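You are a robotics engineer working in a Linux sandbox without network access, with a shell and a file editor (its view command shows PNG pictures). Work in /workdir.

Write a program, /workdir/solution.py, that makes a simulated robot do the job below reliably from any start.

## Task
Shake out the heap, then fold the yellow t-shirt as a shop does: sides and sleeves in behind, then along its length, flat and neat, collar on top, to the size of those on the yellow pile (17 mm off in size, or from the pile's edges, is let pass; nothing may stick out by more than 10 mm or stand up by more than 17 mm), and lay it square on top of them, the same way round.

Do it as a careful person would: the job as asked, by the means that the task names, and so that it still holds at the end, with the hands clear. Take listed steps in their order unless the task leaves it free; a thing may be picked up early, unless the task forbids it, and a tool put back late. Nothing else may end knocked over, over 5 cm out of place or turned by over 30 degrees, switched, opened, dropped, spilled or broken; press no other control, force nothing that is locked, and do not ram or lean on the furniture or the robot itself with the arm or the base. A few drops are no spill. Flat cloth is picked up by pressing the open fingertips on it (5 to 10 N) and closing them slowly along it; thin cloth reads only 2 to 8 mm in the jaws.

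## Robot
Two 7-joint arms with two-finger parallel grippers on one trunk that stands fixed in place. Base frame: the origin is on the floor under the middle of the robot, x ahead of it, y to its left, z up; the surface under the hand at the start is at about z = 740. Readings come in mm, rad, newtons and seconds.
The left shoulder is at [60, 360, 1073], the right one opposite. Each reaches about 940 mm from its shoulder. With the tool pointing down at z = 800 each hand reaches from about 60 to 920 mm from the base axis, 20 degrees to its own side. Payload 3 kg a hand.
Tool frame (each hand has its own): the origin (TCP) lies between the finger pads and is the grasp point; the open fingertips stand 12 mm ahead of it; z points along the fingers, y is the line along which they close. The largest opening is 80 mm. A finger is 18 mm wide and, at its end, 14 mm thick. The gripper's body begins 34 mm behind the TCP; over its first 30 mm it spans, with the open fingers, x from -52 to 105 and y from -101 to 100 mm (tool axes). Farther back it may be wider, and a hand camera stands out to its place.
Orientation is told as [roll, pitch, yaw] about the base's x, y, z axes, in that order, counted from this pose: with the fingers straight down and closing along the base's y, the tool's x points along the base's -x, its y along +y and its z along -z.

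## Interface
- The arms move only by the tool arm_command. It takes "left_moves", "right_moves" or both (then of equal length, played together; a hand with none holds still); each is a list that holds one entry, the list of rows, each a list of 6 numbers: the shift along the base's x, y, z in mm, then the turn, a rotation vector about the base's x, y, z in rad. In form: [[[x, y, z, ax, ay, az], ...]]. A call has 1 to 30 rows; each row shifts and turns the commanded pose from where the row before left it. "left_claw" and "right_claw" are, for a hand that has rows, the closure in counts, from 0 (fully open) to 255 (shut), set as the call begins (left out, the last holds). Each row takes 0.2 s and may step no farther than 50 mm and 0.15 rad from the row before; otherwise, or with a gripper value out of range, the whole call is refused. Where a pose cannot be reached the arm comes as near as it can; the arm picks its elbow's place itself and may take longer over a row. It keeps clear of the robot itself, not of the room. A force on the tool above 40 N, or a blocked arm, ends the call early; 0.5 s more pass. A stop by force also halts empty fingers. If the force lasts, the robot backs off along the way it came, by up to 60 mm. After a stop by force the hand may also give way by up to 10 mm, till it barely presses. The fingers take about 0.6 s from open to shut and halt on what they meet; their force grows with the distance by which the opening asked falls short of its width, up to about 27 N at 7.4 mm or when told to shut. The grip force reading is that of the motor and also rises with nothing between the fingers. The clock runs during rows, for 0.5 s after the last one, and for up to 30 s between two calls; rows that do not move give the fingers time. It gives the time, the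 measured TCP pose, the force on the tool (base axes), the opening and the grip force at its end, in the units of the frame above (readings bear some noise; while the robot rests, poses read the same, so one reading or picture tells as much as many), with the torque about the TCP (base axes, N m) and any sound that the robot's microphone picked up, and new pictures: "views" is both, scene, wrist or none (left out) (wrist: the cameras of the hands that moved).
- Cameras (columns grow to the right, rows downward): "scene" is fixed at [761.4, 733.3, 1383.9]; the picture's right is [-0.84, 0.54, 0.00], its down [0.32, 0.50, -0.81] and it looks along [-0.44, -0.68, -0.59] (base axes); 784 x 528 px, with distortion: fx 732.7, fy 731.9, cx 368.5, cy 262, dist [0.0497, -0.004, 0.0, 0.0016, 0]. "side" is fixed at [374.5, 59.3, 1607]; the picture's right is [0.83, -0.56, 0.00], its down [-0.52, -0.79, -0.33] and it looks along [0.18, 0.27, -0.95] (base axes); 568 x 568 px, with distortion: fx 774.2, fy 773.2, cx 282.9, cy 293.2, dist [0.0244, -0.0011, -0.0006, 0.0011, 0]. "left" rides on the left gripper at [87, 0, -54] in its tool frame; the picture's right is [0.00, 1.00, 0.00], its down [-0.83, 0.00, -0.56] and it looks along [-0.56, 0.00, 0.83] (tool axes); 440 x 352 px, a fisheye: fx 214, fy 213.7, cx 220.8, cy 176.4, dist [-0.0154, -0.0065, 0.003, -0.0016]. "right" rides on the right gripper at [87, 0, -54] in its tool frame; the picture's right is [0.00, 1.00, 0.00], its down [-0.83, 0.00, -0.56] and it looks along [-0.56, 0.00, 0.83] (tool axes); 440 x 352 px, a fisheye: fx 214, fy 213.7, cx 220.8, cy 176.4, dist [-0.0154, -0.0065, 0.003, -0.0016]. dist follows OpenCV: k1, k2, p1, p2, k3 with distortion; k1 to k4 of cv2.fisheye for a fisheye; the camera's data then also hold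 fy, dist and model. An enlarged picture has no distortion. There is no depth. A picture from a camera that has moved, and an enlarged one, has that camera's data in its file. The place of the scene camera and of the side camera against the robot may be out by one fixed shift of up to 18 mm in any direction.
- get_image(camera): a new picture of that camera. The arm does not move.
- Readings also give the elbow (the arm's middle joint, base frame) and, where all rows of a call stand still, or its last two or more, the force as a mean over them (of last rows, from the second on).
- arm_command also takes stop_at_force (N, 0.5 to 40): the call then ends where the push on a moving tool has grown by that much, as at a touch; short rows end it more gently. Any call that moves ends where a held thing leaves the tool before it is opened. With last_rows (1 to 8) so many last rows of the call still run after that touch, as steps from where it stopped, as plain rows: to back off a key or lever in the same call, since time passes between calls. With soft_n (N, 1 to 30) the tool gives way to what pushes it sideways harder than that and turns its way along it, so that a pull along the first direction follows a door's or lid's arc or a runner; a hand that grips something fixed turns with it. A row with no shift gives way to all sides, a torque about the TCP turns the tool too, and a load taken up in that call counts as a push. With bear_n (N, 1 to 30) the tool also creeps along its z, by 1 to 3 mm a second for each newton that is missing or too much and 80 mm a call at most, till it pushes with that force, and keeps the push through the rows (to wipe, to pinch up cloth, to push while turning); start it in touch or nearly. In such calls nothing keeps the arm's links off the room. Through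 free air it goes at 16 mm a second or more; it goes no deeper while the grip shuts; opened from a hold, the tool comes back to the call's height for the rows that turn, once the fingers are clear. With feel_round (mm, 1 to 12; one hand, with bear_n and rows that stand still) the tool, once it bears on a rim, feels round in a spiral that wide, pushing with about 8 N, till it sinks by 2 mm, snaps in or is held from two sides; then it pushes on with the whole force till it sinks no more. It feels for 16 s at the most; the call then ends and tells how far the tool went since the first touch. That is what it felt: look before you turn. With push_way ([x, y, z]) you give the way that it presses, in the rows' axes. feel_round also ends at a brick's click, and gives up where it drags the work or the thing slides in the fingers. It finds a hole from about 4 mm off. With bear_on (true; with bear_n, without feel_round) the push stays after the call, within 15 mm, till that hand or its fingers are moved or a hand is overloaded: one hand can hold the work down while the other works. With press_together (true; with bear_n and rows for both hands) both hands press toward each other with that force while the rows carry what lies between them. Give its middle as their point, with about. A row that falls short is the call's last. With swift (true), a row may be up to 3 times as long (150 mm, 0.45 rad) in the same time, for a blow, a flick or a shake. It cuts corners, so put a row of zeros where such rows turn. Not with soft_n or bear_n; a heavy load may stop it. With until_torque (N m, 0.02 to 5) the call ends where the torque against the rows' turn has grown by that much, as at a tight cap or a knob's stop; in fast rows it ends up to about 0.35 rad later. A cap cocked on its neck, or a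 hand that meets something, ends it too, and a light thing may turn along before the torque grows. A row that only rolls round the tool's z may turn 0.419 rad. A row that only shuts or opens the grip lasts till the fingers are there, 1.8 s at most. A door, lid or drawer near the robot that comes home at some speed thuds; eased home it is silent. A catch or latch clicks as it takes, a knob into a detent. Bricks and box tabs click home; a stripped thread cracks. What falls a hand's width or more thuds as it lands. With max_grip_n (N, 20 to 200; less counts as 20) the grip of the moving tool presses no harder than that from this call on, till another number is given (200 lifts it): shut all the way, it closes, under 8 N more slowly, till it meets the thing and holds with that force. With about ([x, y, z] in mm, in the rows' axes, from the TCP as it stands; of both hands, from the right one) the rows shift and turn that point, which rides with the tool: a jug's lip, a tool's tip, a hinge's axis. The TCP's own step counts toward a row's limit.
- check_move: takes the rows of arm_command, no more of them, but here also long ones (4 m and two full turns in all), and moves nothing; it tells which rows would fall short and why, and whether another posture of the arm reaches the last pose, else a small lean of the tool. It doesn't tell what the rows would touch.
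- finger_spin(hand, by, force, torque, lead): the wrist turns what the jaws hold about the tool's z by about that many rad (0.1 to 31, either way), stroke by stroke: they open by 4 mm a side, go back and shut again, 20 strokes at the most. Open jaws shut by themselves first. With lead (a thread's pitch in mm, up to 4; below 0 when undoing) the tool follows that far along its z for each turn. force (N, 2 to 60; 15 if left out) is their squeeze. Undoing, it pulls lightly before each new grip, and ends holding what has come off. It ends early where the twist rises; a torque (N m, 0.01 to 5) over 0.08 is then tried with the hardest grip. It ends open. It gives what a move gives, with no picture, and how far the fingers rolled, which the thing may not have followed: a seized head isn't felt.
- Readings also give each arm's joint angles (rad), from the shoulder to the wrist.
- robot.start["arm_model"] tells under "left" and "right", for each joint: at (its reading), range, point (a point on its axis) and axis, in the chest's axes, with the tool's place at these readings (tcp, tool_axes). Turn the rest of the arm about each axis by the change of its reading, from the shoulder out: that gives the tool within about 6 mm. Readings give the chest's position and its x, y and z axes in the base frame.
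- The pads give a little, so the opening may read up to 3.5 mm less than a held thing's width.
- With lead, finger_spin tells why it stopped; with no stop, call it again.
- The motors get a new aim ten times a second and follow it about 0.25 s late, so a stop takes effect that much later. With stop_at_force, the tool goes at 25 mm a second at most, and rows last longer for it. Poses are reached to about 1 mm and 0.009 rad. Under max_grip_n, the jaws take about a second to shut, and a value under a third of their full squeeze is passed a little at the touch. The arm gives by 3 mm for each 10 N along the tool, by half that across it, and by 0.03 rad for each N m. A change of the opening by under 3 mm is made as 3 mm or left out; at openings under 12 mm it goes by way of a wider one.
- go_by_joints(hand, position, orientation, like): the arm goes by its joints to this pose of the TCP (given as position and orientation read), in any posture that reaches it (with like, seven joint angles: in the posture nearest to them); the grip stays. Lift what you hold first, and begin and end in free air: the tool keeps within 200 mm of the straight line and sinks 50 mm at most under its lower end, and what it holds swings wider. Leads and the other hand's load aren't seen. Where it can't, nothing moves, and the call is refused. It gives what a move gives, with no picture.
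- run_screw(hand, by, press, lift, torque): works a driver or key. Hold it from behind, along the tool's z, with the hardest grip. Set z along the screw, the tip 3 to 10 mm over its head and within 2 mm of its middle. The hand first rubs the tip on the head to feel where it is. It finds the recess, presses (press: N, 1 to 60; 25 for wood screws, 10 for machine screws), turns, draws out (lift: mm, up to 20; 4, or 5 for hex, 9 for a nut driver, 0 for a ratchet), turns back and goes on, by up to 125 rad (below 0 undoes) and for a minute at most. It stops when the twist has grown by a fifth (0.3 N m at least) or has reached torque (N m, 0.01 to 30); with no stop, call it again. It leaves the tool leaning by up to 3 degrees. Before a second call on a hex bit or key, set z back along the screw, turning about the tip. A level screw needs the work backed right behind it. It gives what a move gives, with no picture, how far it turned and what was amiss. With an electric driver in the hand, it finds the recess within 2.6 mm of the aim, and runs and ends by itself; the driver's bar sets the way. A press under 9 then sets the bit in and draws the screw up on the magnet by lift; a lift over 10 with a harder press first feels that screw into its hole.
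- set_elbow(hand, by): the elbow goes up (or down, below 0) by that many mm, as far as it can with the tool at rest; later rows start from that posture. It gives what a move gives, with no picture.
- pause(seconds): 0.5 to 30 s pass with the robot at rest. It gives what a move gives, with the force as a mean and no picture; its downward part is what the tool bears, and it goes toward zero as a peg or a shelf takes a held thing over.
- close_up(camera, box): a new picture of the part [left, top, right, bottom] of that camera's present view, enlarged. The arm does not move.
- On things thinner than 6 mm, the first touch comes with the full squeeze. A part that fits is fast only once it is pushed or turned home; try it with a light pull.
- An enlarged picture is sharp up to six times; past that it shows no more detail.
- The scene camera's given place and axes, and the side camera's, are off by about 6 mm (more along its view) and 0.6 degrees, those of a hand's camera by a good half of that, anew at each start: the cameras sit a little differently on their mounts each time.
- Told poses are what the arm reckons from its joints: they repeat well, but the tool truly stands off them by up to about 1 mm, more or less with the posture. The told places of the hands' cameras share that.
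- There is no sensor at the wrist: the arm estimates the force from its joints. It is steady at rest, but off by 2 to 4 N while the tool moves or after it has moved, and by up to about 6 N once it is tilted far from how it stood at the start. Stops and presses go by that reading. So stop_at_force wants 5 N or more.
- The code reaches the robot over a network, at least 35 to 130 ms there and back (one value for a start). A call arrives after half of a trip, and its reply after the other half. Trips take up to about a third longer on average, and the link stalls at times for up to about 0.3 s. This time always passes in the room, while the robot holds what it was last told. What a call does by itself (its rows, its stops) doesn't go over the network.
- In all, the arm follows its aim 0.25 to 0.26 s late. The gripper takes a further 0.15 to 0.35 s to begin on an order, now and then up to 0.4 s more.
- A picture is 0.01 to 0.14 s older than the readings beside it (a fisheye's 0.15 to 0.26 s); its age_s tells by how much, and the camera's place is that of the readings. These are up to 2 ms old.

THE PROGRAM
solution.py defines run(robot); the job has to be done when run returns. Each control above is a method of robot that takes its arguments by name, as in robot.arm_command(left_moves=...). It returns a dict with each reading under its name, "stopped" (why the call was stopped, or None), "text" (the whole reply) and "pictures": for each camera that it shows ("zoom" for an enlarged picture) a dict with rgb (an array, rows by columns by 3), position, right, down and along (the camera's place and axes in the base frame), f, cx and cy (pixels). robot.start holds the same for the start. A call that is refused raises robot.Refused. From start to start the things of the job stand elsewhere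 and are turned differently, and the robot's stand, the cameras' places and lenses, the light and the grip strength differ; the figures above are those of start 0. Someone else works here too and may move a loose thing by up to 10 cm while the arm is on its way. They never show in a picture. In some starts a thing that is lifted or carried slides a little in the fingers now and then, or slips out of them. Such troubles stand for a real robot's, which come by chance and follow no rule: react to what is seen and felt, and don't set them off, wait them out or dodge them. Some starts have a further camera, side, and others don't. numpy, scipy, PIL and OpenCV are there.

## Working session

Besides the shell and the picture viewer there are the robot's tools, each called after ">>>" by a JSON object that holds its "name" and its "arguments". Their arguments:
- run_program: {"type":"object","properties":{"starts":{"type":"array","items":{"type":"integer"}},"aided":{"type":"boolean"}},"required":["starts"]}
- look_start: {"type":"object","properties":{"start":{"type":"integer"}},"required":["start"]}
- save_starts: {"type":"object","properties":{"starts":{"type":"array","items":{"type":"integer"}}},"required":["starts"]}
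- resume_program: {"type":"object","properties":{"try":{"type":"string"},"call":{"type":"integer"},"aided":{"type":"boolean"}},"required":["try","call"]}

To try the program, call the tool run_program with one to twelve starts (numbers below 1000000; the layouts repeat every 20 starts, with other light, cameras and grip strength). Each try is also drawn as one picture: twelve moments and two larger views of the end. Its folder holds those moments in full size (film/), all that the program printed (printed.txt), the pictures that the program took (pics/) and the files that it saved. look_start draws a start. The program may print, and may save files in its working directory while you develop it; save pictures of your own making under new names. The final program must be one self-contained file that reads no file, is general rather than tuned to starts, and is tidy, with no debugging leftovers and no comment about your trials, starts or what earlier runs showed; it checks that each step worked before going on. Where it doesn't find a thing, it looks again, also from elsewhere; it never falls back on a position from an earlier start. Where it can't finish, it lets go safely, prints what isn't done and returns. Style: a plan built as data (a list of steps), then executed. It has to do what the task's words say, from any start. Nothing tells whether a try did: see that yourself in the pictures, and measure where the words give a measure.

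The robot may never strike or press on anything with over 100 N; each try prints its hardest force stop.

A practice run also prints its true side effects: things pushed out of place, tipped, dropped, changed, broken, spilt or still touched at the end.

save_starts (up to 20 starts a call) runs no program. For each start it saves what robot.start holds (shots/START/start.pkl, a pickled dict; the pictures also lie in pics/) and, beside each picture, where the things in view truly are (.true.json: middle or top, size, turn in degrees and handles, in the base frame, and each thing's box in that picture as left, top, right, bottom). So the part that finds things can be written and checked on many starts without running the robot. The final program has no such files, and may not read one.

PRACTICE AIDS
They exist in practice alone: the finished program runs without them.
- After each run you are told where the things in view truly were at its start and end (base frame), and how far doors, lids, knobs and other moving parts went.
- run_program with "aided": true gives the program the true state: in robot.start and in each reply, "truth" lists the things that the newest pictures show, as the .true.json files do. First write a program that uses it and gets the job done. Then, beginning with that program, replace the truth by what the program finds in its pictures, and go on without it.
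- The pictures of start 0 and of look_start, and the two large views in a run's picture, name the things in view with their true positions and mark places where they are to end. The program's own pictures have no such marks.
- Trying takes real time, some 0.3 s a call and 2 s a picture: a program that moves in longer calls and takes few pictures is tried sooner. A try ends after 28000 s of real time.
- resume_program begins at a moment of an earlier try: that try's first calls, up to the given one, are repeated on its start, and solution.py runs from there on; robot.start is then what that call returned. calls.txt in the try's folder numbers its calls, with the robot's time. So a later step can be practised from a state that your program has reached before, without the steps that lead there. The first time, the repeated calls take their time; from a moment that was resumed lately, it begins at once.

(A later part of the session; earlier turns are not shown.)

```bash
cd /workdir; cat core.py
```

```text
"""Shakes out a t-shirt, folds it as a shop does and lays it on the pile.

Lengths are in mm and angles in degrees. Cloth is taken by closing the fingertips along it, and
the left hand's camera looks down on the result after every move.
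"""
import cv2
import numpy as np
from scipy.optimize import least_squares
from scipy.spatial import cKDTree
from scipy.spatial.transform import Rotation

HANDS = ("left", "right")
SIDE = {"left": 1, "right": -1}
SHOULDER = {"left": np.array([60.0, 360.0, 1073.0]), "right": np.array([60.0, -360.0, 1073.0])}
DOWN = np.diag([-1.0, 1.0, -1.0])
STILL = [0.0] * 6
TABLE = 740.0
TABLE_EDGE = 246.0
CLOTH = TABLE + 3
PILE_TOP = TABLE + 42
PILE_RIM = PILE_TOP - 8
PINCH_Z = TABLE + 14.3


class Trouble(Exception):
    """A step did not work."""


def need(ok, why):
    if not ok:
        raise Trouble(why)


# ---------------------------------------------------------------- plane geometry

def unit(v):
    return np.asarray(v, float) / max(np.linalg.norm(v), 1e-9)


def apart(a, b):
    return np.linalg.norm(np.subtract(a, b), axis=-1)


def heading(degrees):
    return np.array([np.cos(np.radians(degrees)), np.sin(np.radians(degrees))])


def azimuth(v):
    v = np.asarray(v)
    return np.degrees(np.arctan2(v[..., 1], v[..., 0]))


def left_of(v):
    return np.array([-v[1], v[0]])


def wrap(degrees, about=0.0, period=360.0):
    return about + (degrees - about + period / 2) % period - period / 2


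def at(xy, z):
    xy = np.asarray(xy, float)
    return np.concatenate([xy, np.full(xy.shape[:-1] + (1,), float(z))], -1)


class Frame:
    """Place of a shape on the table: v runs along it, u to its right."""

    def __init__(self, origin, along):
        self.origin, self.v = np.asarray(origin, float), unit(along)
        self.u = -left_of(self.v)

    def world(self, uv):
        return self.origin + np.asarray(uv, float) @ [self.u, self.v]

    def local(self, xy):
        return (np.asarray(xy, float) - self.origin) @ np.array([self.u, self.v]).T


def mirrored(half):
    half = np.array(half, float)
    return np.vstack([half, half[::-1] * [-1, 1]])


def evenly(polygon, step):
    ring = np.vstack([polygon, polygon[:1]])
    run = np.r_[0, np.cumsum(apart(ring[1:], ring[:-1]))]
    s = np.arange(0, run[-1], step)
    return np.stack([np.interp(s, run, ring[:, k]) for k in range(2)], -1)


def area(outline):
    return cv2.contourArea(outline.astype(np.float32), True)


def middle(outline):
    m = cv2.moments(outline.astype(np.float32))
    return np.array([m["m10"], m["m01"]]) / m["m00"]


SHIRT = mirrored([[161, 0], [161, 258], [198, 250], [250, 322], [135, 395], [56, 430], [50, 442], [25, 433]])
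BODY = np.array([p for p in evenly(SHIRT, 8.0) if p[1] < 235 or abs(p[0]) < 130])
FOLDED = mirrored([[30, -115], [78, -111], [86, -103], [91, 20], [91, 78], [84, 87], [58, 93], [48, 104], [25, 96]])


# ---------------------------------------------------------------- arms

def radius(hand, xy):
    return apart(xy, SHOULDER[hand][:2])


def outward(hand, xy):
    return unit(np.asarray(xy) - SHOULDER[hand][:2])


def leaned(lean):
    """Rotation that leans fingers pointing down toward a level vector, by its length in degrees."""
    return Rotation.from_rotvec(np.radians([lean[1], -lean[0], 0.0])).as_matrix()


def wrist_reach(hand, p, fingers):
    out = at(outward(hand, p[:2]), 0.0)
    side = unit(out - fingers * (out @ fingers))
    return np.linalg.norm(p - 210 * fingers - 88 * side - SHOULDER[hand])


def pose(hand, xy, z, yaw, lean=(0.0, 0.0)):
    """Tool pose; the fingers lean as far as a distant or a cramped place calls for."""
    p, out = at(xy, z), outward(hand, xy)
    cramped = np.clip((280 - radius(hand, xy)) / 3.5, 0, 20) * np.clip((1000 - z) / 150, 0, 1)
    for extra in range(0, 42, 2):
        tilt = leaned(np.asarray(lean) + (extra - cramped) * out)
        if wrist_reach(hand, p, -tilt[:, 2]) < 703:
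            break
    return p, tilt @ Rotation.from_euler("z", yaw, degrees=True).as_matrix() @ DOWN


def easy_yaw(hand, xy, line, turn=0.0):
    """The yaw with the jaws closing along line that leaves the wrist most room for a later turn."""
    return wrap(azimuth(line) - 90, azimuth(outward(hand, xy)) - 45 * SIDE[hand] - turn / 2, 180)


def counts(opening):
    return int(round(255 * (1 - opening / 80)))


def difference(a, b):
    return np.r_[b[0] - a[0], Rotation.from_matrix(b[1] @ a[1].T).as_rotvec()]


def spaced(stations, step):
    """Evenly timed stations along a list of them, the first left out. A station is {hand: pose}."""
    legs = [{h: difference(a[h], b[h]) for h in b} for a, b in zip(stations, stations[1:])]
    cost = [max(max(np.linalg.norm(d[:3]) / step, np.linalg.norm(d[3:]) / 0.13, 1e-6) for d in leg.values())
            for leg in legs]
    clock = np.r_[0, np.cumsum(cost)]
    out = []
    for t in np.linspace(0, clock[-1], int(np.ceil(clock[-1])) + 1)[1:]:
        i = min(np.searchsorted(clock, t, side="right") - 1, len(cost) - 1)
        part = (t - clock[i]) / cost[i]
        out.append({h: (stations[i][h][0] + part * d[:3],
                        Rotation.from_rotvec(part * d[3:]).as_matrix() @ stations[i][h][1])
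                    for h, d in legs[i].items()})
    return out


def chain(model, angles):
    """Tool place, tool axes and elbow place at these joint angles, in the chest's axes."""
    turn, shift, joints = np.eye(3), np.zeros(3), []
    for axis, point, by in zip(model["axis"], np.array(model["point"]), np.subtract(angles, model["at"])):
        joints.append(turn @ point + shift)
        step = cv2.Rodrigues(unit(axis) * by)[0]
        turn, shift = turn @ step, shift + turn @ (point - step @ point)
    return turn @ model["tcp"] + shift, turn @ np.transpose(model["tool_axes"]), joints[3]


def posture(model, hand, goal, swing):
    """Joint angles for a tool pose with the elbow up and swung outward by about swing mm."""
    chest = at((0, 0), SHOULDER[hand][2])
    out = outward(hand, goal[0][:2])
    elbow = SHOULDER[hand] + at(SIDE[hand] * swing * left_of(out), 300.0)
    low, high = np.transpose(model["range"]) + [[0.08], [-0.08]]

    def errors(angles):
        p, axes, e = chain(model, angles)
        return np.r_[p + chest - goal[0], 150 * (axes - goal[1]).ravel(), 0.03 * (e + chest - elbow)]

    seeds = [[-np.radians(azimuth(out) + SIDE[hand] * aside), 0.4, -np.radians(SIDE[hand] * aside), 2.0, 0, 0.8,
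              SIDE[hand] * roll] for aside in (5, 50) for roll in (-2.3, 0.7)]
    fits = (least_squares(errors, np.clip(s, low, high), bounds=(low, high), max_nfev=40) for s in seeds)
    return min(fits, key=lambda r: r.cost).x


class Arms:
    """Moves the hands along poses and checks that they arrive."""

    def __init__(self, robot):
        self.robot = robot
        self.state = robot.start

    def now(self, hand):
        turn = Rotation.from_euler("xyz", self.state[hand + "_orientation"]).as_matrix()
        return np.array(self.state[hand + "_position"], float), turn @ DOWN

    def play(self, rows, opening=None, **options):
        """Runs each hand's rows; False if they were cut short."""
        if opening is not None:
            options.update({h + "_claw": counts(opening) for h in rows})
        for first in range(0, len(next(iter(rows.values()))), 30):
            moves = {h + "_moves": [[list(map(float, r)) for r in rs[first:first + 30]]] for h, rs in rows.items()}
            self.state = self.robot.arm_command(**moves, **options)
            if self.state["stopped"] or "out of reach" in self.state["text"]:
                return False
        return True

    def miss(self, station):
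        gaps = [difference(self.now(h), p) for h, p in station.items()]
        return max(np.linalg.norm(d[:3]) + 100 * np.linalg.norm(d[3:]) for d in gaps)

    def move(self, *legs, **options):
        """Each leg is (stations, mm per row). True if the hands got to the last station."""
        hands = list(legs[0][0][0])
        path = [{h: self.now(h) for h in hands}]
        for stations, step in legs:
            path += spaced([path[-1], *stations], step)
        for _ in range(4):
            rows = {h: [difference(a[h], b[h]) for a, b in zip(path, path[1:])] for h in hands}
            if self.play(rows, **options) or self.state["stopped"]:
                break
            k = min(int(np.argmin([self.miss(s) for s in path])) + 1, len(path) - 1)
            here = {h: self.now(h) for h in hands}
            path = [here, *spaced([here, path[k]], 40), *path[k + 1:]]
        return self.miss(path[-1]) < 12

    def travel(self, hand, goal, swing=0.0):
        """Takes an empty hand through free air to a pose, in a posture with room to work."""
        if self.miss({hand: goal}) < 5:
            return True
        angles = posture(self.robot.start["arm_model"][hand], hand, goal, swing)
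        turn = Rotation.from_matrix(goal[1] @ DOWN).as_euler("xyz")
        try:
            self.state = self.robot.go_by_joints(hand=hand, position=goal[0].tolist(), orientation=turn.tolist(),
                                                 like=angles.tolist())
        except self.robot.Refused:
            return self.move(([{hand: goal}], 48))
        return self.miss({hand: goal}) < 12

    def grip(self, hands, opening):
        self.play({h: [STILL] for h in hands}, opening)

    def holds(self, hands):
        return all(0.5 < self.state[h + "_opening"] < 25 for h in hands)

    def rise(self, hands, z=900.0, **options):
        self.move(([{h: (at(self.now(h)[0][:2], max(z, self.now(h)[0][2])), self.now(h)[1]) for h in hands}], 45),
                  **options)

    def let_go(self):
        """Opens the hands, lower down if they still hold cloth, and takes them up."""
        for hand in HANDS:
            if self.state[hand + "_opening"] < 70:
                p, axes = self.now(hand)
                if self.holds([hand]) and p[2] > 870:
                    self.move(([{hand: (at(p[:2], 870), axes)}], 40))
                self.grip([hand], 50)
        self.rise(HANDS, 930)
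        self.grip(HANDS, 80)


# ---------------------------------------------------------------- sight

CELL = 2.0
ORIGIN = np.array([TABLE_EDGE - 4, -200.0])
GRID = np.stack(np.meshgrid(np.arange(ORIGIN[0], 980, CELL), np.arange(ORIGIN[1], 860, CELL), indexing="ij"), -1)


def project(camera, points):
    d = np.asarray(points, float) - camera["position"]
    x, y, z = d @ camera["right"], d @ camera["down"], d @ camera["along"]
    if camera.get("model") == "fisheye":
        r = np.hypot(x, y) + 1e-9
        angle = np.arctan2(r, z)
        scale = angle * np.polyval([*camera["dist"][::-1], 1.0], angle ** 2) / r
    else:
        scale = 1 / np.maximum(z, 1.0)
    return np.stack([x * scale * camera["f"] + camera["cx"],
                     y * scale * camera.get("fy", camera["f"]) + camera["cy"]], -1)


class View:
    """A wide picture and enlarged parts of it, read on level planes."""

    def __init__(self, *pictures):
        self.pictures = list(pictures)
        self.eye = np.asarray(pictures[0]["position"], float)

    def colours(self, xy, z):
        out = np.zeros(xy.shape[:-1] + (3,), np.float32)
        for picture in self.pictures:
            uv = project(picture, at(xy, z)).astype(np.float32)
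            size = np.array(picture["rgb"].shape[1::-1])
            inside = np.all((uv >= 1) & (uv <= size - 2), -1)
            out[inside] = cv2.remap(np.asarray(picture["rgb"], np.float32), uv, None, cv2.INTER_LINEAR)[inside]
        return out

    def yellow(self, z):
        r, g, b = np.moveaxis(cv2.GaussianBlur(self.colours(GRID, z), (0, 0), 0.7) + 4, -1, 0)
        return (((r - b) > 0.3 * (r + b)) & (r > 0.98 * g)).astype(np.uint8)

    def dips(self, lines, gap):
        """For each of a row of lines on the cloth, how much darker it is than those gap lines away."""
        shade = np.log(self.colours(lines, CLOTH)[..., :2].sum(-1) + 8)
        return np.median((shade[2 * gap:] + shade[:-2 * gap]) / 2 - shade[gap:-gap], axis=1)


def filled(polygon):
    mask = np.zeros(GRID.shape[:2], np.uint8)
    return cv2.fillPoly(mask, [np.round((polygon - ORIGIN) / CELL)[:, ::-1].astype(np.int32)], 1)


def outlines(mask, least=4000):
    """The large patches of a mask as smooth counter-clockwise outlines, a point every 2 mm."""
    fine = cv2.resize(cv2.GaussianBlur(mask.astype(np.float32), (0, 0), 0.8), None, fx=2, fy=2) > 0.45
    found = []
    for c in cv2.findContours(fine.astype(np.uint8), cv2.RETR_EXTERNAL, cv2.CHAIN_APPROX_NONE)[0]:
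        ring = (c[:, 0, ::-1] - 0.5) * CELL / 2 + ORIGIN
        if abs(area(ring)) > least:
            ring = ring if area(ring) > 0 else ring[::-1]
            found.append(evenly(np.mean([np.roll(ring, k, 0) for k in range(-2, 3)], 0), 2.0))
    return found


def refit(frame, points, outline):
    """The frame moved a little, so that these of its points lie on the outline, and their gaps."""
    tree, centre = cKDTree(outline), points.mean(0)
    start = frame.world(centre)

    def moved(x):
        turned = Frame(start + x[:2] - 100, heading(azimuth(frame.v) + x[2] - 100))
        return Frame(turned.world(-centre), turned.v)

    fit = least_squares(lambda x: tree.query(moved(x).world(points))[0], [100.0] * 3, loss="cauchy", f_scale=4.0,
                        diff_step=4e-3, max_nfev=30)
    return moved(fit.x), fit.fun


def fit_shape(points, outline):
    """The frame in which the points of a shape lie best on an outline, and their gaps."""
    inside = filled(outline)
    depth = cv2.distanceTransform(inside, cv2.DIST_L2, 3)
    gap = np.minimum(depth + cv2.distanceTransform(1 - inside, cv2.DIST_L2, 3), 8)
    places = np.argwhere(depth[::4, ::4] >= min(35, depth[::4, ::4].max())) * 4
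    centre, tries = (points.min(0) + points.max(0)) / 2, []
    for angle in range(0, 360, 6):
        ring = np.round(Frame((0, 0), heading(angle)).world(points[::2] - centre) / CELL).astype(int)
        cells = np.clip(places[:, None] + ring, 0, np.array(gap.shape) - 1)
        cost = gap[cells[..., 0], cells[..., 1]].mean(1)
        placed = Frame(ORIGIN + CELL * places[np.argmin(cost)], heading(angle))
        tries.append((cost.min(), Frame(placed.world(-centre), placed.v)))
    fits = [refit(frame, points, outline) for _, frame in sorted(tries, key=lambda t: t[0])[:6]]
    return min(fits, key=lambda fit: np.log1p((fit[1] / 4) ** 2).sum())


def flank(frame, outline, side, v):
    """How far the outline reaches to one side of the frame's axis at v."""
    local = frame.local(outline)
    near = np.abs(local[:, 1] - v) < 4
    return (side * local[near, 0]).max() if near.any() else 0.0


def end(frame, outline, way, u):
    """The v at which the outline ends, one way along the frame, at u."""
    local = frame.local(outline)
    near = np.abs(local[:, 0] - u) < max(4, np.abs(local[:, 0] - u).min() + 1)
    return way * (way * local[near, 1]).max()


def extreme(outline, way):
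    return outline[np.argmax(outline @ way)]


def pointing(outline, tip):
    """The way in which a tip of the outline points."""
    i = int(np.argmin(apart(outline, tip)))
    way = unit(outline[(i + 20) % len(outline)] - outline[i - 20])
    return -left_of(way)


def corners(outline):
    turn = wrap(azimuth(np.roll(outline, -18, 0) - outline) - azimuth(outline - np.roll(outline, 18, 0)))
    peak = np.max([np.roll(turn, k) for k in range(-12, 13)], 0)
    return np.flatnonzero((turn == peak) & (turn > 45))


def find_hem(view, outline):
    """Frame at the middle of a hem that lies flat, v into the shirt, or None."""
    found, count = [], len(outline)
    for i in corners(outline):
        for j in corners(outline):
            width = apart(outline[i], outline[j])
            if not 260 < width < 350:
                continue
            frame = Frame((outline[i] + outline[j]) / 2, left_of(outline[j] - outline[i]))
            edge = outline[(i + np.arange((j - i) % count)) % count]
            sides = frame.local(outline[np.array([i - 40, i - 75, j + 40, j + 75]) % count])
            skew = np.abs(np.abs(sides[:, 0]) - width / 2) / np.maximum(sides[:, 1], 1)
            if np.abs(frame.local(edge)[:, 1]).max() < 28 and skew.max() < 0.7:
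                stitch = view.dips(edge[12:-12] + np.arange(6, 34)[:, None, None] * frame.v, 6).max()
                found.append((stitch, frame))
                print("hem?", frame.origin, int(azimuth(frame.v)), int(width), skew, round(stitch, 3))
    stitch, frame = max(found, key=lambda f: f[0], default=(0, None))
    return frame if stitch > P["stitch"] else None


def neckline(view, shirt):
    """How clearly the deep neckline of the shirt's front shows."""
    u = np.linspace(-32, 32, 33)
    arcs = np.stack([np.stack([u, v + u ** 2 / 75], -1) for v in np.arange(358, 402, 0.5)])
    return view.dips(shirt.world(arcs), 8).max()


def clearance(pile, points):
    """Distance of points from the pile."""
    return np.linalg.norm(np.maximum(np.abs(pile.local(points)) - [100, 120], 0), axis=-1)
```

```bash
cd /workdir; cat logic.py
```

```text
# ---------------------------------------------------------------- the job

class Job:
    """What is known so far."""

    def __init__(self, robot):
        self.robot, self.arms = robot, Arms(robot)
        self.pile = None        # middle of the pile's top shirt, v toward its collar
        self.place = None       # where the shirt is to lie for folding
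        self.shirt = None       # middle of the shirt's hem, v toward its collar
        self.view = self.outline = None
        self.press = 0.0        # how much lower than usual the fingertips go

    def look(self, centre, z=1170.0):
        out = outward("left", centre)
        for back in range(0, 300, 20):
            eye = pose("left", centre + (85 - back) * out, z, azimuth(out), -20 * out)
            if eye[1][:2, 2] @ out < -np.sin(np.radians(19 - back / 8)):
                break
        self.arms.rise(HANDS, 880, opening=80)
        self.arms.travel("right", pose("right", (330, -170), 1000, 30))
        need(self.arms.travel("left", eye), "the camera could not be brought over the table")
        self.view = View(self.robot.get_image(camera="left")["pictures"]["left"])

    def enlarge(self, points, z):
        wide = self.view.pictures[0]
        uv, size = project(wide, at(points, z)), np.array(wide["rgb"].shape[1::-1])
        side = min(np.ptp(uv, axis=0).max() + 16, size.min() - 2)
        centre = np.clip((uv.min(0) + uv.max(0)) / 2, side / 2, size - side / 2)
        box = [int(x) for x in (*(centre - side / 2), *(centre + side / 2))]
        self.view.pictures.append(self.robot.close_up(camera="left", box=box)["pictures"]["zoom"])

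    def beside_pile(self, z):
        """Outlines of the yellow cloth that is not the pile."""
        box = self.pile.world([[u, v] for u in (-112, 112) for v in (-132, 132)])
        eye = self.view.eye
        top = eye[:2] + (box - eye[:2]) * (eye[2] - z) / (eye[2] - PILE_TOP)
        hidden = cv2.convexHull(np.vstack([box, top]).astype(np.float32))[:, 0]
        return outlines(self.view.yellow(z) * (1 - filled(hidden)))

    def see_shirt(self, centre=(520, 400), z=1170.0, plane=CLOTH):
        for spot in (centre, (450, 250), (600, 550)):
            self.look(np.array(spot, float), z)
            if self.beside_pile(plane):
                self.enlarge(max(self.beside_pile(plane), key=area), plane)
                self.outline = max(self.beside_pile(plane), key=area)
                return
        raise Trouble("the shirt is not in sight")

    def free_y(self):
        """The y beyond which the table is clear of the pile."""
        return max(self.pile.world([[u, v] for u in (-100, 100) for v in (-120, 120)])[:, 1].max(), 110)


def piles_in_view(job):
    fits = [fit_shape(evenly(FOLDED, 6.0), o) for o in outlines(job.view.yellow(PILE_RIM), 20000)]
    return sorted(((np.mean(gaps < 6), frame) for frame, gaps in fits), key=lambda f: -f[0])


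def measure_pile(job, guess):
    job.look(guess, 1060)
    job.enlarge([guess + 190 * heading(a) for a in range(0, 360, 45)], PILE_RIM)
    for share, frame in piles_in_view(job):
        print("pile?", frame.origin, round(azimuth(frame.v), 1), round(share, 2))
        if share > 0.72 and apart(frame.origin, guess) < 140:
            job.pile = frame
            return True
    return False


def find_pile(job):
    if job.pile is not None:
        return
    for spot in ((600, 130), (650, -30), (520, 400)):
        job.look(np.array(spot, float))
        if any(measure_pile(job, frame.origin) for _, frame in piles_in_view(job)):
            return
    raise Trouble("the pile was not found")


def room(place, pile):
    """Margins by which a shirt in this place is clear and every grip on it is within reach."""
    edge = place.world(evenly(SHIRT, 25.0))
    hem, sleeve, start, finish = place.world([[-147, 14], [-235, 305], [-64, 10], [-64, 415]])
    return np.array([clearance(pile, edge).min() - 15, edge[:, 0].min() - TABLE_EDGE,
                     785 - radius("right", hem), 860 - radius("right", start), 860 - radius("right", finish),
                     radius("left", sleeve) - 255, radius("left", finish) - 225,
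                     785 - radius("left", place.world([147, 14]))])


def choose_place(pile):
    def shortfall(x):
        return np.r_[np.maximum(30 - room(Frame(x[:2], -heading(x[2])), pile), 0), 0.2 * (x[2] + 28)]

    x = least_squares(shortfall, [700.0, 310.0, -28.0], diff_step=1e-3).x
    return Frame(x[:2], -heading(x[2]))


# ---------------------------------------------------------------- pinching

def reachable(job, left, right):
    return (225 < radius("left", left) < 850 and radius("right", right) < 850 and radius("left", right) > 200
            and apart(left, right) > 220 and -15 < wrap(azimuth(left - right), 90) < 200
            and min(left[0], right[0]) > TABLE_EDGE and clearance(job.pile, [left, right]).min() > 10)


def closing_line(hand, xy, line):
    """Where the fingers have to lean, they close across the lean, so that both tips bear."""
    upright = pose(hand, xy, PINCH_Z, 0)[1][2, 2] < -0.9995
    return line if upright else left_of(outward(hand, xy))


def pinch(job, grips, opening, z=PINCH_Z, creep=None):
    """Takes cloth with each hand; grips is {hand: (place, yaw, lean)}."""
    arms, hands = job.arms, list(grips)

    def level(above):
        station = {}
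        for hand, (xy, yaw, lean) in grips.items():
            upright = -pose(hand, xy, z, yaw, lean)[1][2, 2]
            lift = 12 * (upright - 1) + 7 * np.sqrt(max(1 - upright ** 2, 0))
            station[hand] = pose(hand, xy, z + lift - job.press + above, yaw, lean)
        return station

    for hand, (p, axes) in level(135).items():
        aside = unit(p - level(135)[hands[hands.index(hand) - 1]][0]) * 40
        swing = {"left": 170, "right": 60}[hand] * (len(hands) - 1)
        need(arms.travel(hand, (p + aside, axes), swing), "a hand could not get over the cloth")
    need(arms.move(([level(50), level(14)], 40), ([level(0)], 8), opening=opening), "a hand could not get to the cloth")
    if creep is None:
        arms.grip(hands, 0)
    else:
        arms.play({h: [[*creep / 2, 0, 0, 0, 0]] * 2 + [STILL] * 2 for h in hands}, 0)
    job.press = 0.0 if arms.holds(hands) else min(job.press + 1.2, 2.4)
    need(arms.holds(hands), "the fingers closed on nothing")


class Pair:
    """Both hands holding cloth, moved as the ends of a bar."""

    def __init__(self, job, left, right, lines, final, opening=52, z=PINCH_Z, vee=0.0, creep=None):
        self.arms = job.arms
        self.centre, self.width = (left + right) / 2, apart(left, right)
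        self.angle = wrap(azimuth(left - right), 90)
        self.yaw, grips = {}, {}
        for hand, xy, line in zip(HANDS, (left, right), lines):
            if vee:
                self.yaw[hand] = self.angle - 90 - 90 * SIDE[hand]
            else:
                self.yaw[hand] = easy_yaw(hand, xy, closing_line(hand, xy, line), final - self.angle)
            grips[hand] = xy, self.yaw[hand], -SIDE[hand] * vee * heading(self.angle)
        self.vee = vee
        pinch(job, grips, opening, z, creep)

    def station(self, centre, z, angle=None, lean=(0.0, 0.0)):
        angle = self.angle if angle is None else angle
        return {h: pose(h, centre + s * self.width / 2 * heading(angle), z, self.yaw[h] + angle - self.angle,
                        np.asarray(lean) - s * self.vee * heading(angle)) for h, s in SIDE.items()}

    def go(self, *legs):
        need(self.arms.move(*legs), "the hands were stopped on their way")
        need(self.arms.holds(HANDS), "the cloth slipped out of a hand")

    def hoist(self, centre, z, angle):
        way = [self.station(self.centre + (centre - self.centre) * f, 830 + (z - 830) * min(1, 1.25 * f),
                            self.angle + (angle - self.angle) * f) for f in np.linspace(0, 1, 7)]
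        self.go((way, 48))

    def stretch(self, widest, angle):
        rows = int((widest - self.width) / 10)
        if rows > 0:
            self.arms.play({h: [[*(5 * s * heading(angle)), 0, 0, 0, 0]] * rows for h, s in SIDE.items()},
                           stop_at_force=6)
            taut = bool(self.arms.state["stopped"])
            self.width = apart(self.arms.now("left")[0], self.arms.now("right")[0]) - 15 * taut

    def shake(self, way):
        swing = np.r_[70 * way, -40, 0, 0, 0]
        self.arms.play({h: [swing, -swing] * 2 for h in HANDS}, swift=True)

    def lay(self, finish, way, length, angle, z):
        """Lowers the hanging cloth while the hands move along way, so that it trails behind them."""
        path = [(-length - 70, length + 40), (10 - length, length - 30), (10 - 0.7 * length, 0.6 * length),
                (-90, 65), (0, z - TABLE)]
        stations = [self.station(finish + along * way, TABLE + height, angle) for along, height in path]
        self.go((stations[:1], 48), (stations[1:], 40))

    def release(self, opening=46):
        self.arms.play({h: [STILL, STILL, [0, 0, 30, 0, 0, 0], [0, 0, 45, 0, 0, 0], [0, 0, 48, 0, 0, 0]]
                        for h in HANDS}, opening)

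    def ends(self):
        return [self.arms.now(h)[0][:2] for h in HANDS]


def tip_grip(outline, tip):
    way = pointing(outline, tip)
    return tip - 16 * way, left_of(way)


def take_tips(job, left, right, final):
    places, lines = zip(*(tip_grip(job.outline, tip) for tip in (left, right)))
    return Pair(job, *places, lines, final)


def tips_reachable(job, left, right):
    return reachable(job, *(tip_grip(job.outline, tip)[0] for tip in (left, right)))


# ---------------------------------------------------------------- shaking out

def hang(job, tip):
    """Shakes the shirt by one tip and draws it out on the table."""
    arms = job.arms
    xy, line = tip_grip(job.outline, tip)
    yaw = easy_yaw("left", xy, closing_line("left", xy, line))
    pinch(job, {"left": (xy, yaw, (0, 0))}, 52)
    first, last = np.array([470, job.free_y() + 60]), np.array([520, job.free_y() + 480])

    def way(*points):
        return [{"left": pose("left", p, z, yaw)} for p, z in points]

    need(arms.move((way((xy, 900), (first + [10, 70], 1290)), 48)), "the shirt could not be lifted")
    arms.play({"left": [[0, 0, -100, 0, 0, 0], [0, 0, 100, 0, 0, 0]] * 2}, swift=True)
    need(arms.holds(["left"]), "the shirt slipped out of the hand")
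    path = [(first + (last - first) * f, z) for f, z in ((0, 1190), (0.25, 1030), (0.65, 850), (1, 765))]
    need(arms.move((way(*path), 48)), "the shirt could not be laid down")
    arms.grip(["left"], 60)
    return "hung", last


def spread(job, left, right):
    """Shakes the shirt by two tips and lays it with these tips away from the robot."""
    pair = take_tips(job, left, right, 90)
    widest = min(pair.width + 70, 480)
    centre = np.array([390, job.free_y() + 35 + widest / 2])
    pair.hoist(centre, 1190, 90)
    pair.stretch(widest, 90)
    pair.shake(heading(0))
    pair.lay(np.array([610, job.free_y() + 35 + pair.width / 2]), heading(0), 320, 90, 775)
    pair.release()
    return "spread", *pair.ends()


def trail_hem(job, left, right):
    """Shakes the shirt by its sleeves and lays it with the hem away from the robot."""
    place = job.place
    angle = wrap(azimuth(place.u), 90)
    pair = take_tips(job, left, right, angle)
    pair.hoist(place.world([0, 150]), 1130, angle)
    pair.stretch(min(pair.width + 90, 470), angle)
    pair.shake(place.v)
    pair.lay(place.world([0, 325]), place.v, 305, angle, 765)
    pair.release()
    return "spread", *pair.ends()


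def turn_sleeves(job, left, right):
    """Puts the sleeves down one behind the other, where the hands can swap them."""
    pair = take_tips(job, left, right, 10)
    pair.width = 385
    y = job.free_y() + 12
    pair.hoist(np.array([410, y + 215]), 1130, 55)
    path = (((440, y + 135), 960, 35), ((475, y + 45), 820, 17), ((480, y), 765, 10))
    pair.go(([pair.station(np.array(centre, float), z, angle) for centre, z, angle in path], 40))
    pair.release()
    return "turned", *pair.ends()


def hem_grips(job, hem):
    ends = [extreme(job.outline[np.abs(hem.local(job.outline)[:, 1]) < 60], s * hem.u - hem.v) for s in (1, -1)]
    along = unit(ends[0] - ends[1])
    return [p - 15 * s * along + 15 * left_of(along) for p, s in zip(ends, (1, -1))]


def lay_flat(job, left, right):
    """Shakes the shirt by the corners of its hem and lays it in its place."""
    place = job.place
    angle = wrap(azimuth(place.u), 90)
    pair = Pair(job, left, right, [left - right] * 2, angle, 44)
    pair.width = max(pair.width, 290)
    pair.hoist(place.world([0, 370]), 1215, angle)
    pair.shake(place.v)
    pair.lay(place.world([0, 15]), -place.v, 425, angle, 757)
    pair.release(44)
    return "spread", *pair.ends()


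def lies_flat(job):
    """Frame of the shirt if it lies spread out whole, else None."""
    if area(job.outline) < 0.78 * area(SHIRT):
        return None
    frame, gaps = fit_shape(BODY, job.outline)
    print("flat?", frame.origin, round(azimuth(frame.v)), round(np.mean(gaps < 10), 2), round(np.mean(gaps < 18), 2))
    return frame if np.mean(gaps < 18) > 0.85 else None


def face_up(job, shirt):
    collar = Frame(shirt.world([0, end(shirt, job.outline, 1, 0) - 433]), shirt.v)
    job.enlarge(collar.world([[-80, 330], [80, 330], [-80, 450], [80, 450]]), CLOTH)
    return neckline(job.view, collar) > P["neck"]


def sleeves(job, frame):
    """The outermost tips of the sleeves, the one at the frame's right first."""
    upper = job.outline[frame.local(job.outline)[:, 1] > 190]
    if len(upper) < 10:
        return []
    return [extreme(upper, s * frame.u + 0.15 * frame.v) for s in (1, -1)]


def next_move(job, last):
    """The move that opens the shirt further, with its grips; None once it lies ready for folding."""
    outline, options = job.outline, []

    def either(move, tips):
        for left, right in sorted((tips, tips[::-1]), key=lambda t: t[1][1]) if tips else ():
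            if tips_reachable(job, left, right):
                options.append((move, left, right))

    def held(ends):
        way = unit(ends[0] - ends[1])
        near = [outline[apart(outline, p) < apart(outline, p).min() + 55] for p in ends]
        return [extreme(part, s * way) for part, s in zip(near, (1, -1))]

    if last[0] == "turned" and tips_reachable(job, *held(last[1:])[::-1]):
        return trail_hem, *held(last[1:])[::-1]

    shirt, hem = lies_flat(job), find_hem(job.view, outline)
    if shirt is not None and face_up(job, shirt):
        either(turn_sleeves, sleeves(job, shirt))
    elif shirt is not None and hem is not None and last[0] == "laid" and room(shirt, job.pile).min() > -15:
        job.shirt = shirt
        return None
    if hem is not None and reachable(job, *hem_grips(job, hem)):
        options.append((lay_flat, *hem_grips(job, hem)))
    for frame in (shirt, hem):
        if frame is not None:
            either(trail_hem, sleeves(job, frame))

    tip = outline[np.argmax(apart(outline, middle(outline)))]
    if last[0] == "hung":
        first = outline[np.argmax(apart(outline, outline[np.argmax(apart(outline, last[1]))]))]
        tip = outline[np.argmax(apart(outline, first))]
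        if apart(first, tip) > 300:
            either(spread, [first, tip])
    elif last[0] in ("spread", "laid"):
        ends = held(last[1:])
        tip = outline[np.argmax(np.abs((outline - ends[0]) @ left_of(unit(ends[0] - ends[1]))))]
        if area(outline) > 0.5 * area(SHIRT):
            for kept in sorted(ends, key=lambda p: -apart(p, tip)):
                either(trail_hem if apart(kept, tip) > 400 else spread, [kept, tip])
    return options[0] if options else (hang, tip)


def shake_out(job):
    last = ("heap",)
    for _ in range(P["moves"]):
        job.see_shirt()
        job.place = choose_place(job.pile)
        move = next_move(job, last)
        if move is None:
            return
        print("MOVE", move[0].__name__, *move[1:], "area", round(area(job.outline) / area(SHIRT), 2))
        try:
            last = move[0](job, *move[1:])
            if move[0] is lay_flat:
                last = ("laid", *last[1:])
        except Trouble as trouble:
            print("Trying again:", trouble)
            job.arms.let_go()
            last = last if "nothing" in str(trouble) and job.press < 2 else ("heap",)
    raise Trouble("the shirt did not come to lie flat")


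# ---------------------------------------------------------------- folding

def fold_over(job, start, finish, z1):
    """Turns cloth over with the left hand, along an arch."""
    arms, way = job.arms, unit(finish - start)
    yaw = easy_yaw("left", start, left_of(way) if P["along"] else way)
    creep = way * P["w"] / 2 if P["creep"] else None
    pinch(job, {"left": (start, yaw, (0, 0))}, P["w"], creep=creep)
    job.robot.get_image(camera="left")
    start = start + (0 if creep is None else creep)
    height = P["peak"] * apart(start, finish) / 2
    arch = [{"left": pose("left", start + (finish - start) * (1 - np.cos(t)) / 2,
                          PINCH_Z + (z1 - PINCH_Z) * t / np.pi + height * np.sin(t), yaw, -way * P["tout"] * t / np.pi)}
            for t in np.linspace(0, np.pi, 11)[1:]]
    need(arms.move((arch, 30)) and arms.holds(["left"]), "the cloth slipped out of the hand")
    arms.play({"left": [STILL, [*(way * 12), 10, 0, 0, 0], [*(way * 5), 45, 0, 0, 0]]}, 30)


def profile(job, side, places):
    return np.array([flank(job.shirt, job.outline, side, v) for v in places])


def fold_side(job, side):
    for part in "hs":
        shirt, outline = job.shirt, job.outline
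        if part == "h":
            v = end(shirt, outline, -1, side * 130) + P["hv"]
            half, rise, z1, span = P["hhalf"], P["hdv"], 763, (40, 90, 140)
        else:
            local = shirt.local(outline)
            local = local[(local[:, 1] > 200) & (local[:, 1] < 380)]
            v = np.clip(local[np.argmax(side * local[:, 0]), 1] - 10, 275, 300)
            half, rise, z1, span = P["shalf"], P["sdv"], 768 if side > 0 else 776, (260, 310, 360)
        if side < 0:
            half += np.clip({"h": 88, "s": 92}[part] - profile(job, 1, span).mean(), -10, 10)
        u = flank(shirt, outline, side, v) - P["d"]
        print("fold", side, part, round(u), round(v), "half", round(half))
        still = shirt.local(outline)[::3]
        still = still[(side * still[:, 0] < 65) | ((part == "h") & (still[:, 1] > 410))]
        fold_over(job, shirt.world([side * u, v]), shirt.world([side * (2 * half - u), v + rise]), z1)
        job.see_shirt(shirt.world([0, 220]), 1130)
        job.shirt = refit(shirt, still, job.outline)[0]
        print("prof", *[np.round(profile(job, s, (15, 40, 80, 120, 160, 200, 240, 280, 320, 360, 390))).astype(int)
                        for s in (1, -1)], "moved", shirt.local(job.shirt.world([[0, 0], [0, 430]])).ravel())
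    need(profile(job, side, np.arange(30, 390, 20)).max() < 140, "a side is not folded in")


def fold_length(job):
    shirt, outline, places = job.shirt, job.outline, np.arange(30, 390, 20)
    axis = np.polyfit(places, (profile(job, 1, places) - profile(job, -1, places)) / 2, 1)
    strip = Frame(shirt.world([axis[1], 0]), shirt.v + axis[0] * shirt.u)
    crease = strip.local(outline)[:, 1].max() - P["len"]
    start = max(end(strip, outline, -1, u) for u in (-64, 64)) + 10
    first, last = strip.world([0, start]), strip.world([0, 2 * crease - start])
    creep = strip.v * 22 if P["creep"] else None
    pair = Pair(job, first + 64 * strip.u, first - 64 * strip.u, [strip.v] * 2, 0, 44, 756.5, 8, creep)
    first = first + (0 if creep is None else creep)
    pair.width += 6
    arch = []
    for t in np.linspace(0, np.pi, 11)[1:]:
        pair.vee = 8 + 10 * t / np.pi
        arch.append(pair.station(first + (last - first) * (1 - np.cos(t)) / 2, 757 + 23 * t / np.pi + 140 * np.sin(t)))
    pair.go((arch, 30))
    job.arms.grip(HANDS, 36)
    off = [pair.station(last + 10 * strip.v, 792), pair.station(last + 10 * strip.v, 840)]
    pair.width += 110
    job.arms.move(([*off, pair.station(last - 30 * strip.v, 890)], 30))
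    job.see_shirt(strip.world([0, crease + 110]), 1080, TABLE + 12)
    job.shirt = Frame(middle(job.outline), strip.v)
    print("packet", np.ptp(job.shirt.local(job.outline), axis=0), [profile(job, s, np.arange(-90, 90, 25)) for s in (1, -1)])


def stack(job):
    packet, outline, places = job.shirt, job.outline, np.arange(-80, 70, 10)
    shift = np.median(profile(job, 1, places) - profile(job, -1, places)) / 2
    left, right = [packet.world([shift + u, end(packet, outline, -1, shift + u) + 10]) for u in (64, -64)]
    need(measure_pile(job, job.pile.origin), "the pile is not where it was")
    pile = job.pile
    angle = wrap(azimuth(pile.v) + 90, 90)
    pair = Pair(job, left, right, [packet.v] * 2, angle, 50, 759.5, 8)
    finish = pile.world([0, -114 + P["cend"]])
    up, over, z = pair.centre + 150 * packet.v, finish + 245 * pile.v, PILE_TOP + 255
    lift = [pair.station(pair.centre + along * packet.v, height) for along, height in ((20, 810), (110, 920))]
    lift += [pair.station(up + (over - up) * f, z, pair.angle + (angle - pair.angle) * f) for f in np.linspace(0, 1, 5)]
    pair.go((lift, 30))
    path = ((205, 210, 5), (115, 125, 12), (40, 53, 20), (0, 30, 25))
    pair.go(([pair.station(finish + along * pile.v, PILE_TOP + height, angle, lean * pile.v)
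              for along, height, lean in path], 25))
    job.arms.play({h: [STILL, [*(-15 * pile.v), 10, 0, 0, 0], [*(-10 * pile.v), 45, 0, 0, 0]] for h in HANDS}, 40)
    job.arms.play({h: [[*(-20 * s * pile.u), 30, 0, 0, 0]] * 3 for h, s in SIDE.items()})


def inspect(job):
    job.look(job.pile.origin, 1060)
    job.enlarge([job.pile.origin + 190 * heading(a) for a in range(0, 360, 45)], PILE_TOP)
    outline = min(outlines(job.view.yellow(PILE_TOP + 10)), key=lambda o: apart(middle(o), job.pile.origin))
    local = job.pile.local(outline)
    print("final", local.min(0), local.max(0))


PLAN = [
    ("find the pile", find_pile, ()),
    ("shake the shirt out and lay it face down", shake_out, ()),
    ("fold in the first side and sleeve", fold_side, (1,)),
    ("fold in the second side and sleeve", fold_side, (-1,)),
    ("fold the shirt along its length", fold_length, ()),
    ("lay it on the pile, collar on top", stack, ()),
    ("check that it lies square", inspect, ()),
]


def run(robot):
    job = Job(robot)
    for _ in range(P["attempts"]):
        for done, (words, step, arguments) in enumerate(PLAN):
            try:
                step(job, *arguments)
            except Trouble as trouble:
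                print(f"Could not {words}: {trouble}.")
                job.arms.let_go()
                break
        else:
            return
    print("Not done:", "; ".join(words for words, _, _ in PLAN[done:]))
```

```bash
cd /workdir; cat harness.py; cat mock.py
```

```text
# ---------------- dev harness
import time, pickle, builtins, os, traceback
LOG=open('log.txt','w')
def print(*a,**k): builtins.print(*a,file=LOG,flush=True)
np.set_printoptions(precision=1,suppress=True,linewidth=220)
class Stop(Exception): pass
class Spy:
    def __init__(s,r): s.r=r; s.Refused=r.Refused; s.start=r.start; s.n=0; s.tr=None; s.k=0; s.all=None; s.t=0; s.pile=None; s.t0=time.time()
    def __getattr__(s,name):
        def f(**k):
            s.n+=1
            t0=time.time()
            if t0-s.t0>P['wall']: raise Stop()
            try: r=getattr(s.r,name)(**k)
            except s.r.Refused as e: print('REFUSED',name,str(e)[:200]); raise
            if name=='go_by_joints' and (r['stopped'] or np.abs(np.subtract(r[k['hand']+'_joint angles'],k['like'])).max()>.3): print(f" [{s.n} {time.time()-t0:.0f}s] t={r['t']:.1f} joints",k['hand'],np.round(r[k['hand']+'_position']),'elbow',np.round(r[k['hand']+'_elbow']),'dq',np.abs(np.subtract(r[k['hand']+'_joint angles'],k['like'])).max().round(2),r['stopped'] or '')
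            if name=='arm_command':
                s.t=r['t']; why=(r.get('stopped') or '')[:90]
                if 'out of reach' in r['text']: i=r['text'].index('out of reach'); why+=r['text'][max(0,i-12):i+170].split('right_pos')[0].split('left joints')[0].replace('\n',' ').replace('approached as far as the arm can','')
                print(f" [{s.n} {time.time()-t0:.0f}s] t={r['t']:.1f} {why}",*[f"|{h[0]} {np.round(r[h+'_position']).astype(int)} F{np.round(r[h+'_wrist_force']).astype(int)} o{r[h+'_opening']}" for h in HANDS if h+'_moves' in k])
            if r.get('truth'):
                tr=r['truth']; s.all=tr if isinstance(tr,list) else tr.get('things',[])
                for o in s.all:
                    if o['name']=='yellow t-shirt': s.tr=o
                    elif o['name'].startswith('folded') and o['centre'][2]>765: s.pile=o
            return r
        return f
def keep(job,name):
    spy=job.robot; spy.k+=1; job.snap=f'snap_{spy.k:02d}{name}.pkl'; save(job)
    print('SNAP',spy.k,name,'call',spy.n,f'wall {time.time()-spy.t0:.0f}',{k:spy.tr[k] for k in('lies_open','top_z')} if spy.tr else '')
def save(job):
    v=job.view; spy=job.robot
    pickle.dump(dict(pic=v.pictures[0],zoom=v.pictures[min(1,len(v.pictures)-1)],pics=v.pictures,truth=spy.tr,all=spy.all,pile=job.pile and (job.pile.origin,job.pile.v),shirt=job.shirt and (job.shirt.origin,job.shirt.v)),open(job.snap,'wb'))
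import sys
_see=Job.see_shirt
def see(job,*a,**k):
    _see(job,*a,**k); keep(job,{'shake_out':'u','fold_side':'side','fold_length':'packet'}.get(sys._getframe(1).f_code.co_name,'x'))
Job.see_shirt=see
_measure=measure_pile
def measure_pile(job,g):
    r=_measure(job,g); keep(job,'pile'); o=job.robot.pile
    if o and r: T=Frame(o['centre'][:2],heading(o['yaw']+90)); print('pile error',T.local(job.pile.origin),round(wrap(azimuth(job.pile.v)-azimuth(T.v)),1))
    return r
_face=face_up
def face_up(job,shirt):
    r=_face(job,shirt); save(job); tr=job.robot.tr
    collar=Frame(shirt.world([0,end(shirt,job.outline,1,0)-433]),shirt.v)
    t=None if not tr else area(np.array(tr['own_corners'])[:,:2])>0
    print('FACE',r,round(neckline(job.view,collar),3),'truth',t)
    return t if P['trueface'] and t is not None else r
_inspect=inspect
def inspect2(job):
    try: _inspect(job)
    finally:
        keep(job,'end'); tr=job.robot.tr; o=job.robot.pile
        if o and tr: T=Frame(o['centre'][:2],heading(o['yaw']+90)); print('TRUE END corners',T.local(np.array(tr['corners'])[:,:2]).round().tolist(),'neck',T.local(tr['neck'][:2]),'top',tr['top_z'],'mid z',tr['centre'][2])
PLAN=[(w,inspect2 if f is _inspect else f,a) for w,f,a in PLAN]
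IDS=[[478.4,481.2,1015.0],[380.4,504.5,1054.4],[396.8,441.5,1034.5],[383.2,418.0,1055.2],[432.9,525.1,1068.5],[500.9,483.6,1000.0],[390.8,352.8,1098.5],[346.7,403.2,1095.1],[397.4,376.5,1102.4],[427.1,444.0,1027.7],[363.1,454.4,1009.9],[396.5,518.4,1022.3],[469.6,471.9,1074.5],[404.1,536.6,1022.6],[370.7,370.4,1071.3],[306.7,412.5,1090.4],[394.0,468.6,1019.7],[417.2,501.7,1096.4],[398.8,448.4,1001.5],[397.8,463.5,1026.0]]
_run=run
def run(robot):
    n=int(np.argmin(np.linalg.norm(np.array(IDS)-robot.start['left_position'],axis=1)))
    P.update(VARIANTS.get(n,{})); print('layout',n,VARIANTS.get(n,{}))
    try: _run(Spy(robot))
    except Stop: print('WALL')
    except Exception: print(traceback.format_exc())
import pickle,sys,os,numpy as np,builtins
from scipy.spatial.transform import Rotation as R
os.makedirs('tmp/mock',exist_ok=True)
src=open('solution.py').read(); st=pickle.load(open('shots/0/start.pkl','rb'))
def L(f): return pickle.load(open('/workdir/runs/'+f,'rb'))
class Refused(Exception): pass
class Mock:
    Refused=Refused
    def __init__(s,seq):
        s.start=st; s.s={k:v for k,v in st.items() if k not in('pictures','truth')}; s.seq=seq; s.cur=None; s.t=0; s.q={}
    def rep(s,**k): return dict(s.s,t=s.t,stopped=None,text='',truth=s.cur and [s.cur['truth']],**k)
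    def check(s,h,what):
        g=(np.array(s.s[h+'_position']),R.from_euler('xyz',s.s[h+'_orientation']).as_matrix()@G['DOWN']); m=st['arm_model'][h]
        lo,hi=np.transpose(m['range']); q0=np.clip(s.q.get(h,m['at']),lo+.02,hi-.02)
        def err(q):
            p,ax,e=G['chain'](m,q); return np.r_[p+[0,0,1073]-g[0],150*(ax-g[1]).ravel(),.5*(q-q0)]
        r=G['least_squares'](err,q0,bounds=(lo+.01,hi-.01),max_nfev=15); s.q[h]=r.x
        if np.linalg.norm(r.fun[:12])>6: G['print']('   IK miss',what,h,g[0].round(),r.fun[:3].round(),np.linalg.norm(r.fun[3:12]).round(),r.x.round(2))
    def arm_command(s,**k):
        for h in('left','right'):
            if h+'_moves' in k:
                rows=np.array(k[h+'_moves'][0]); assert 1<=len(rows)<=30 and rows.shape[1]==6
                f=3 if k.get('swift') else 1
                assert np.linalg.norm(rows[:,:3],axis=1).max()<=50*f+1e-6 and np.linalg.norm(rows[:,3:],axis=1).max()<=.15*f,rows
                for i,r in enumerate(rows):
                    s.s[h+'_position']=np.add(s.s[h+'_position'],r[:3]); s.s[h+'_orientation']=(R.from_rotvec(r[3:])*R.from_euler('xyz',s.s[h+'_orientation'])).as_euler('xyz')
                    if IK and (i%2==0 or i==len(rows)-1): s.check(h,i)
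                if h+'_claw' in k: c=k[h+'_claw']; assert 0<=c<=255; s.s[h+'_opening']=max(3,round(80*(1-c/255)))
        s.t+=.2*len(rows)+.5; return s.rep()
    def go_by_joints(s,hand,position,orientation,like):
        s.s[hand+'_position']=position; s.s[hand+'_orientation']=orientation; s.s[hand+'_joint angles']=like; s.q[hand]=np.array(like); s.t+=3
        if IK: s.check(hand,'joints')
        return s.rep()
    def get_image(s,camera):
        if s.s['left_position'][2]>1000: s.cur=L(s.seq.pop(0))
        return s.rep(pictures={camera:s.cur['pic']})
    def close_up(s,camera,box):
        assert 0<=box[0]<box[2]<=440 and 0<=box[1]<box[3]<=352,box
        return s.rep(pictures={'zoom':s.cur['zoom']})
    def __getattr__(s,n): return lambda **k:s.rep()
IK='ik' in sys.argv
os.chdir('tmp/mock'); G={}; exec(src,G)
def mp(job,g): job.pile=G['Frame']((695,14),G['heading'](30)); return True
G['measure_pile']=mp
faces=[True,False,False,False]; G['face_up']=lambda j,s:faces.pop(0)
G['P'].update(eval(os.environ.get('V','{}')))
seq=['006_start0/snap_0.pkl']*2+['006_start2/snap_1.pkl','006_start2/snap_2.pkl','006_start2/snap_3.pkl','016_start0/snap_02flat.pkl','006_start6/snap_2.pkl','016_start0/snap_01pre.pkl','016_start0/snap_02flat.pkl']+['016_start0/snap_0%s.pkl'%x for x in('3h','4s','5h','6s')]+['017_start0/snap_06packet.pkl']+['017_start0/snap_07pile.pkl']*4
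G['run'](Mock(seq)); G['LOG'].close(); print(open('log.txt').read())
```

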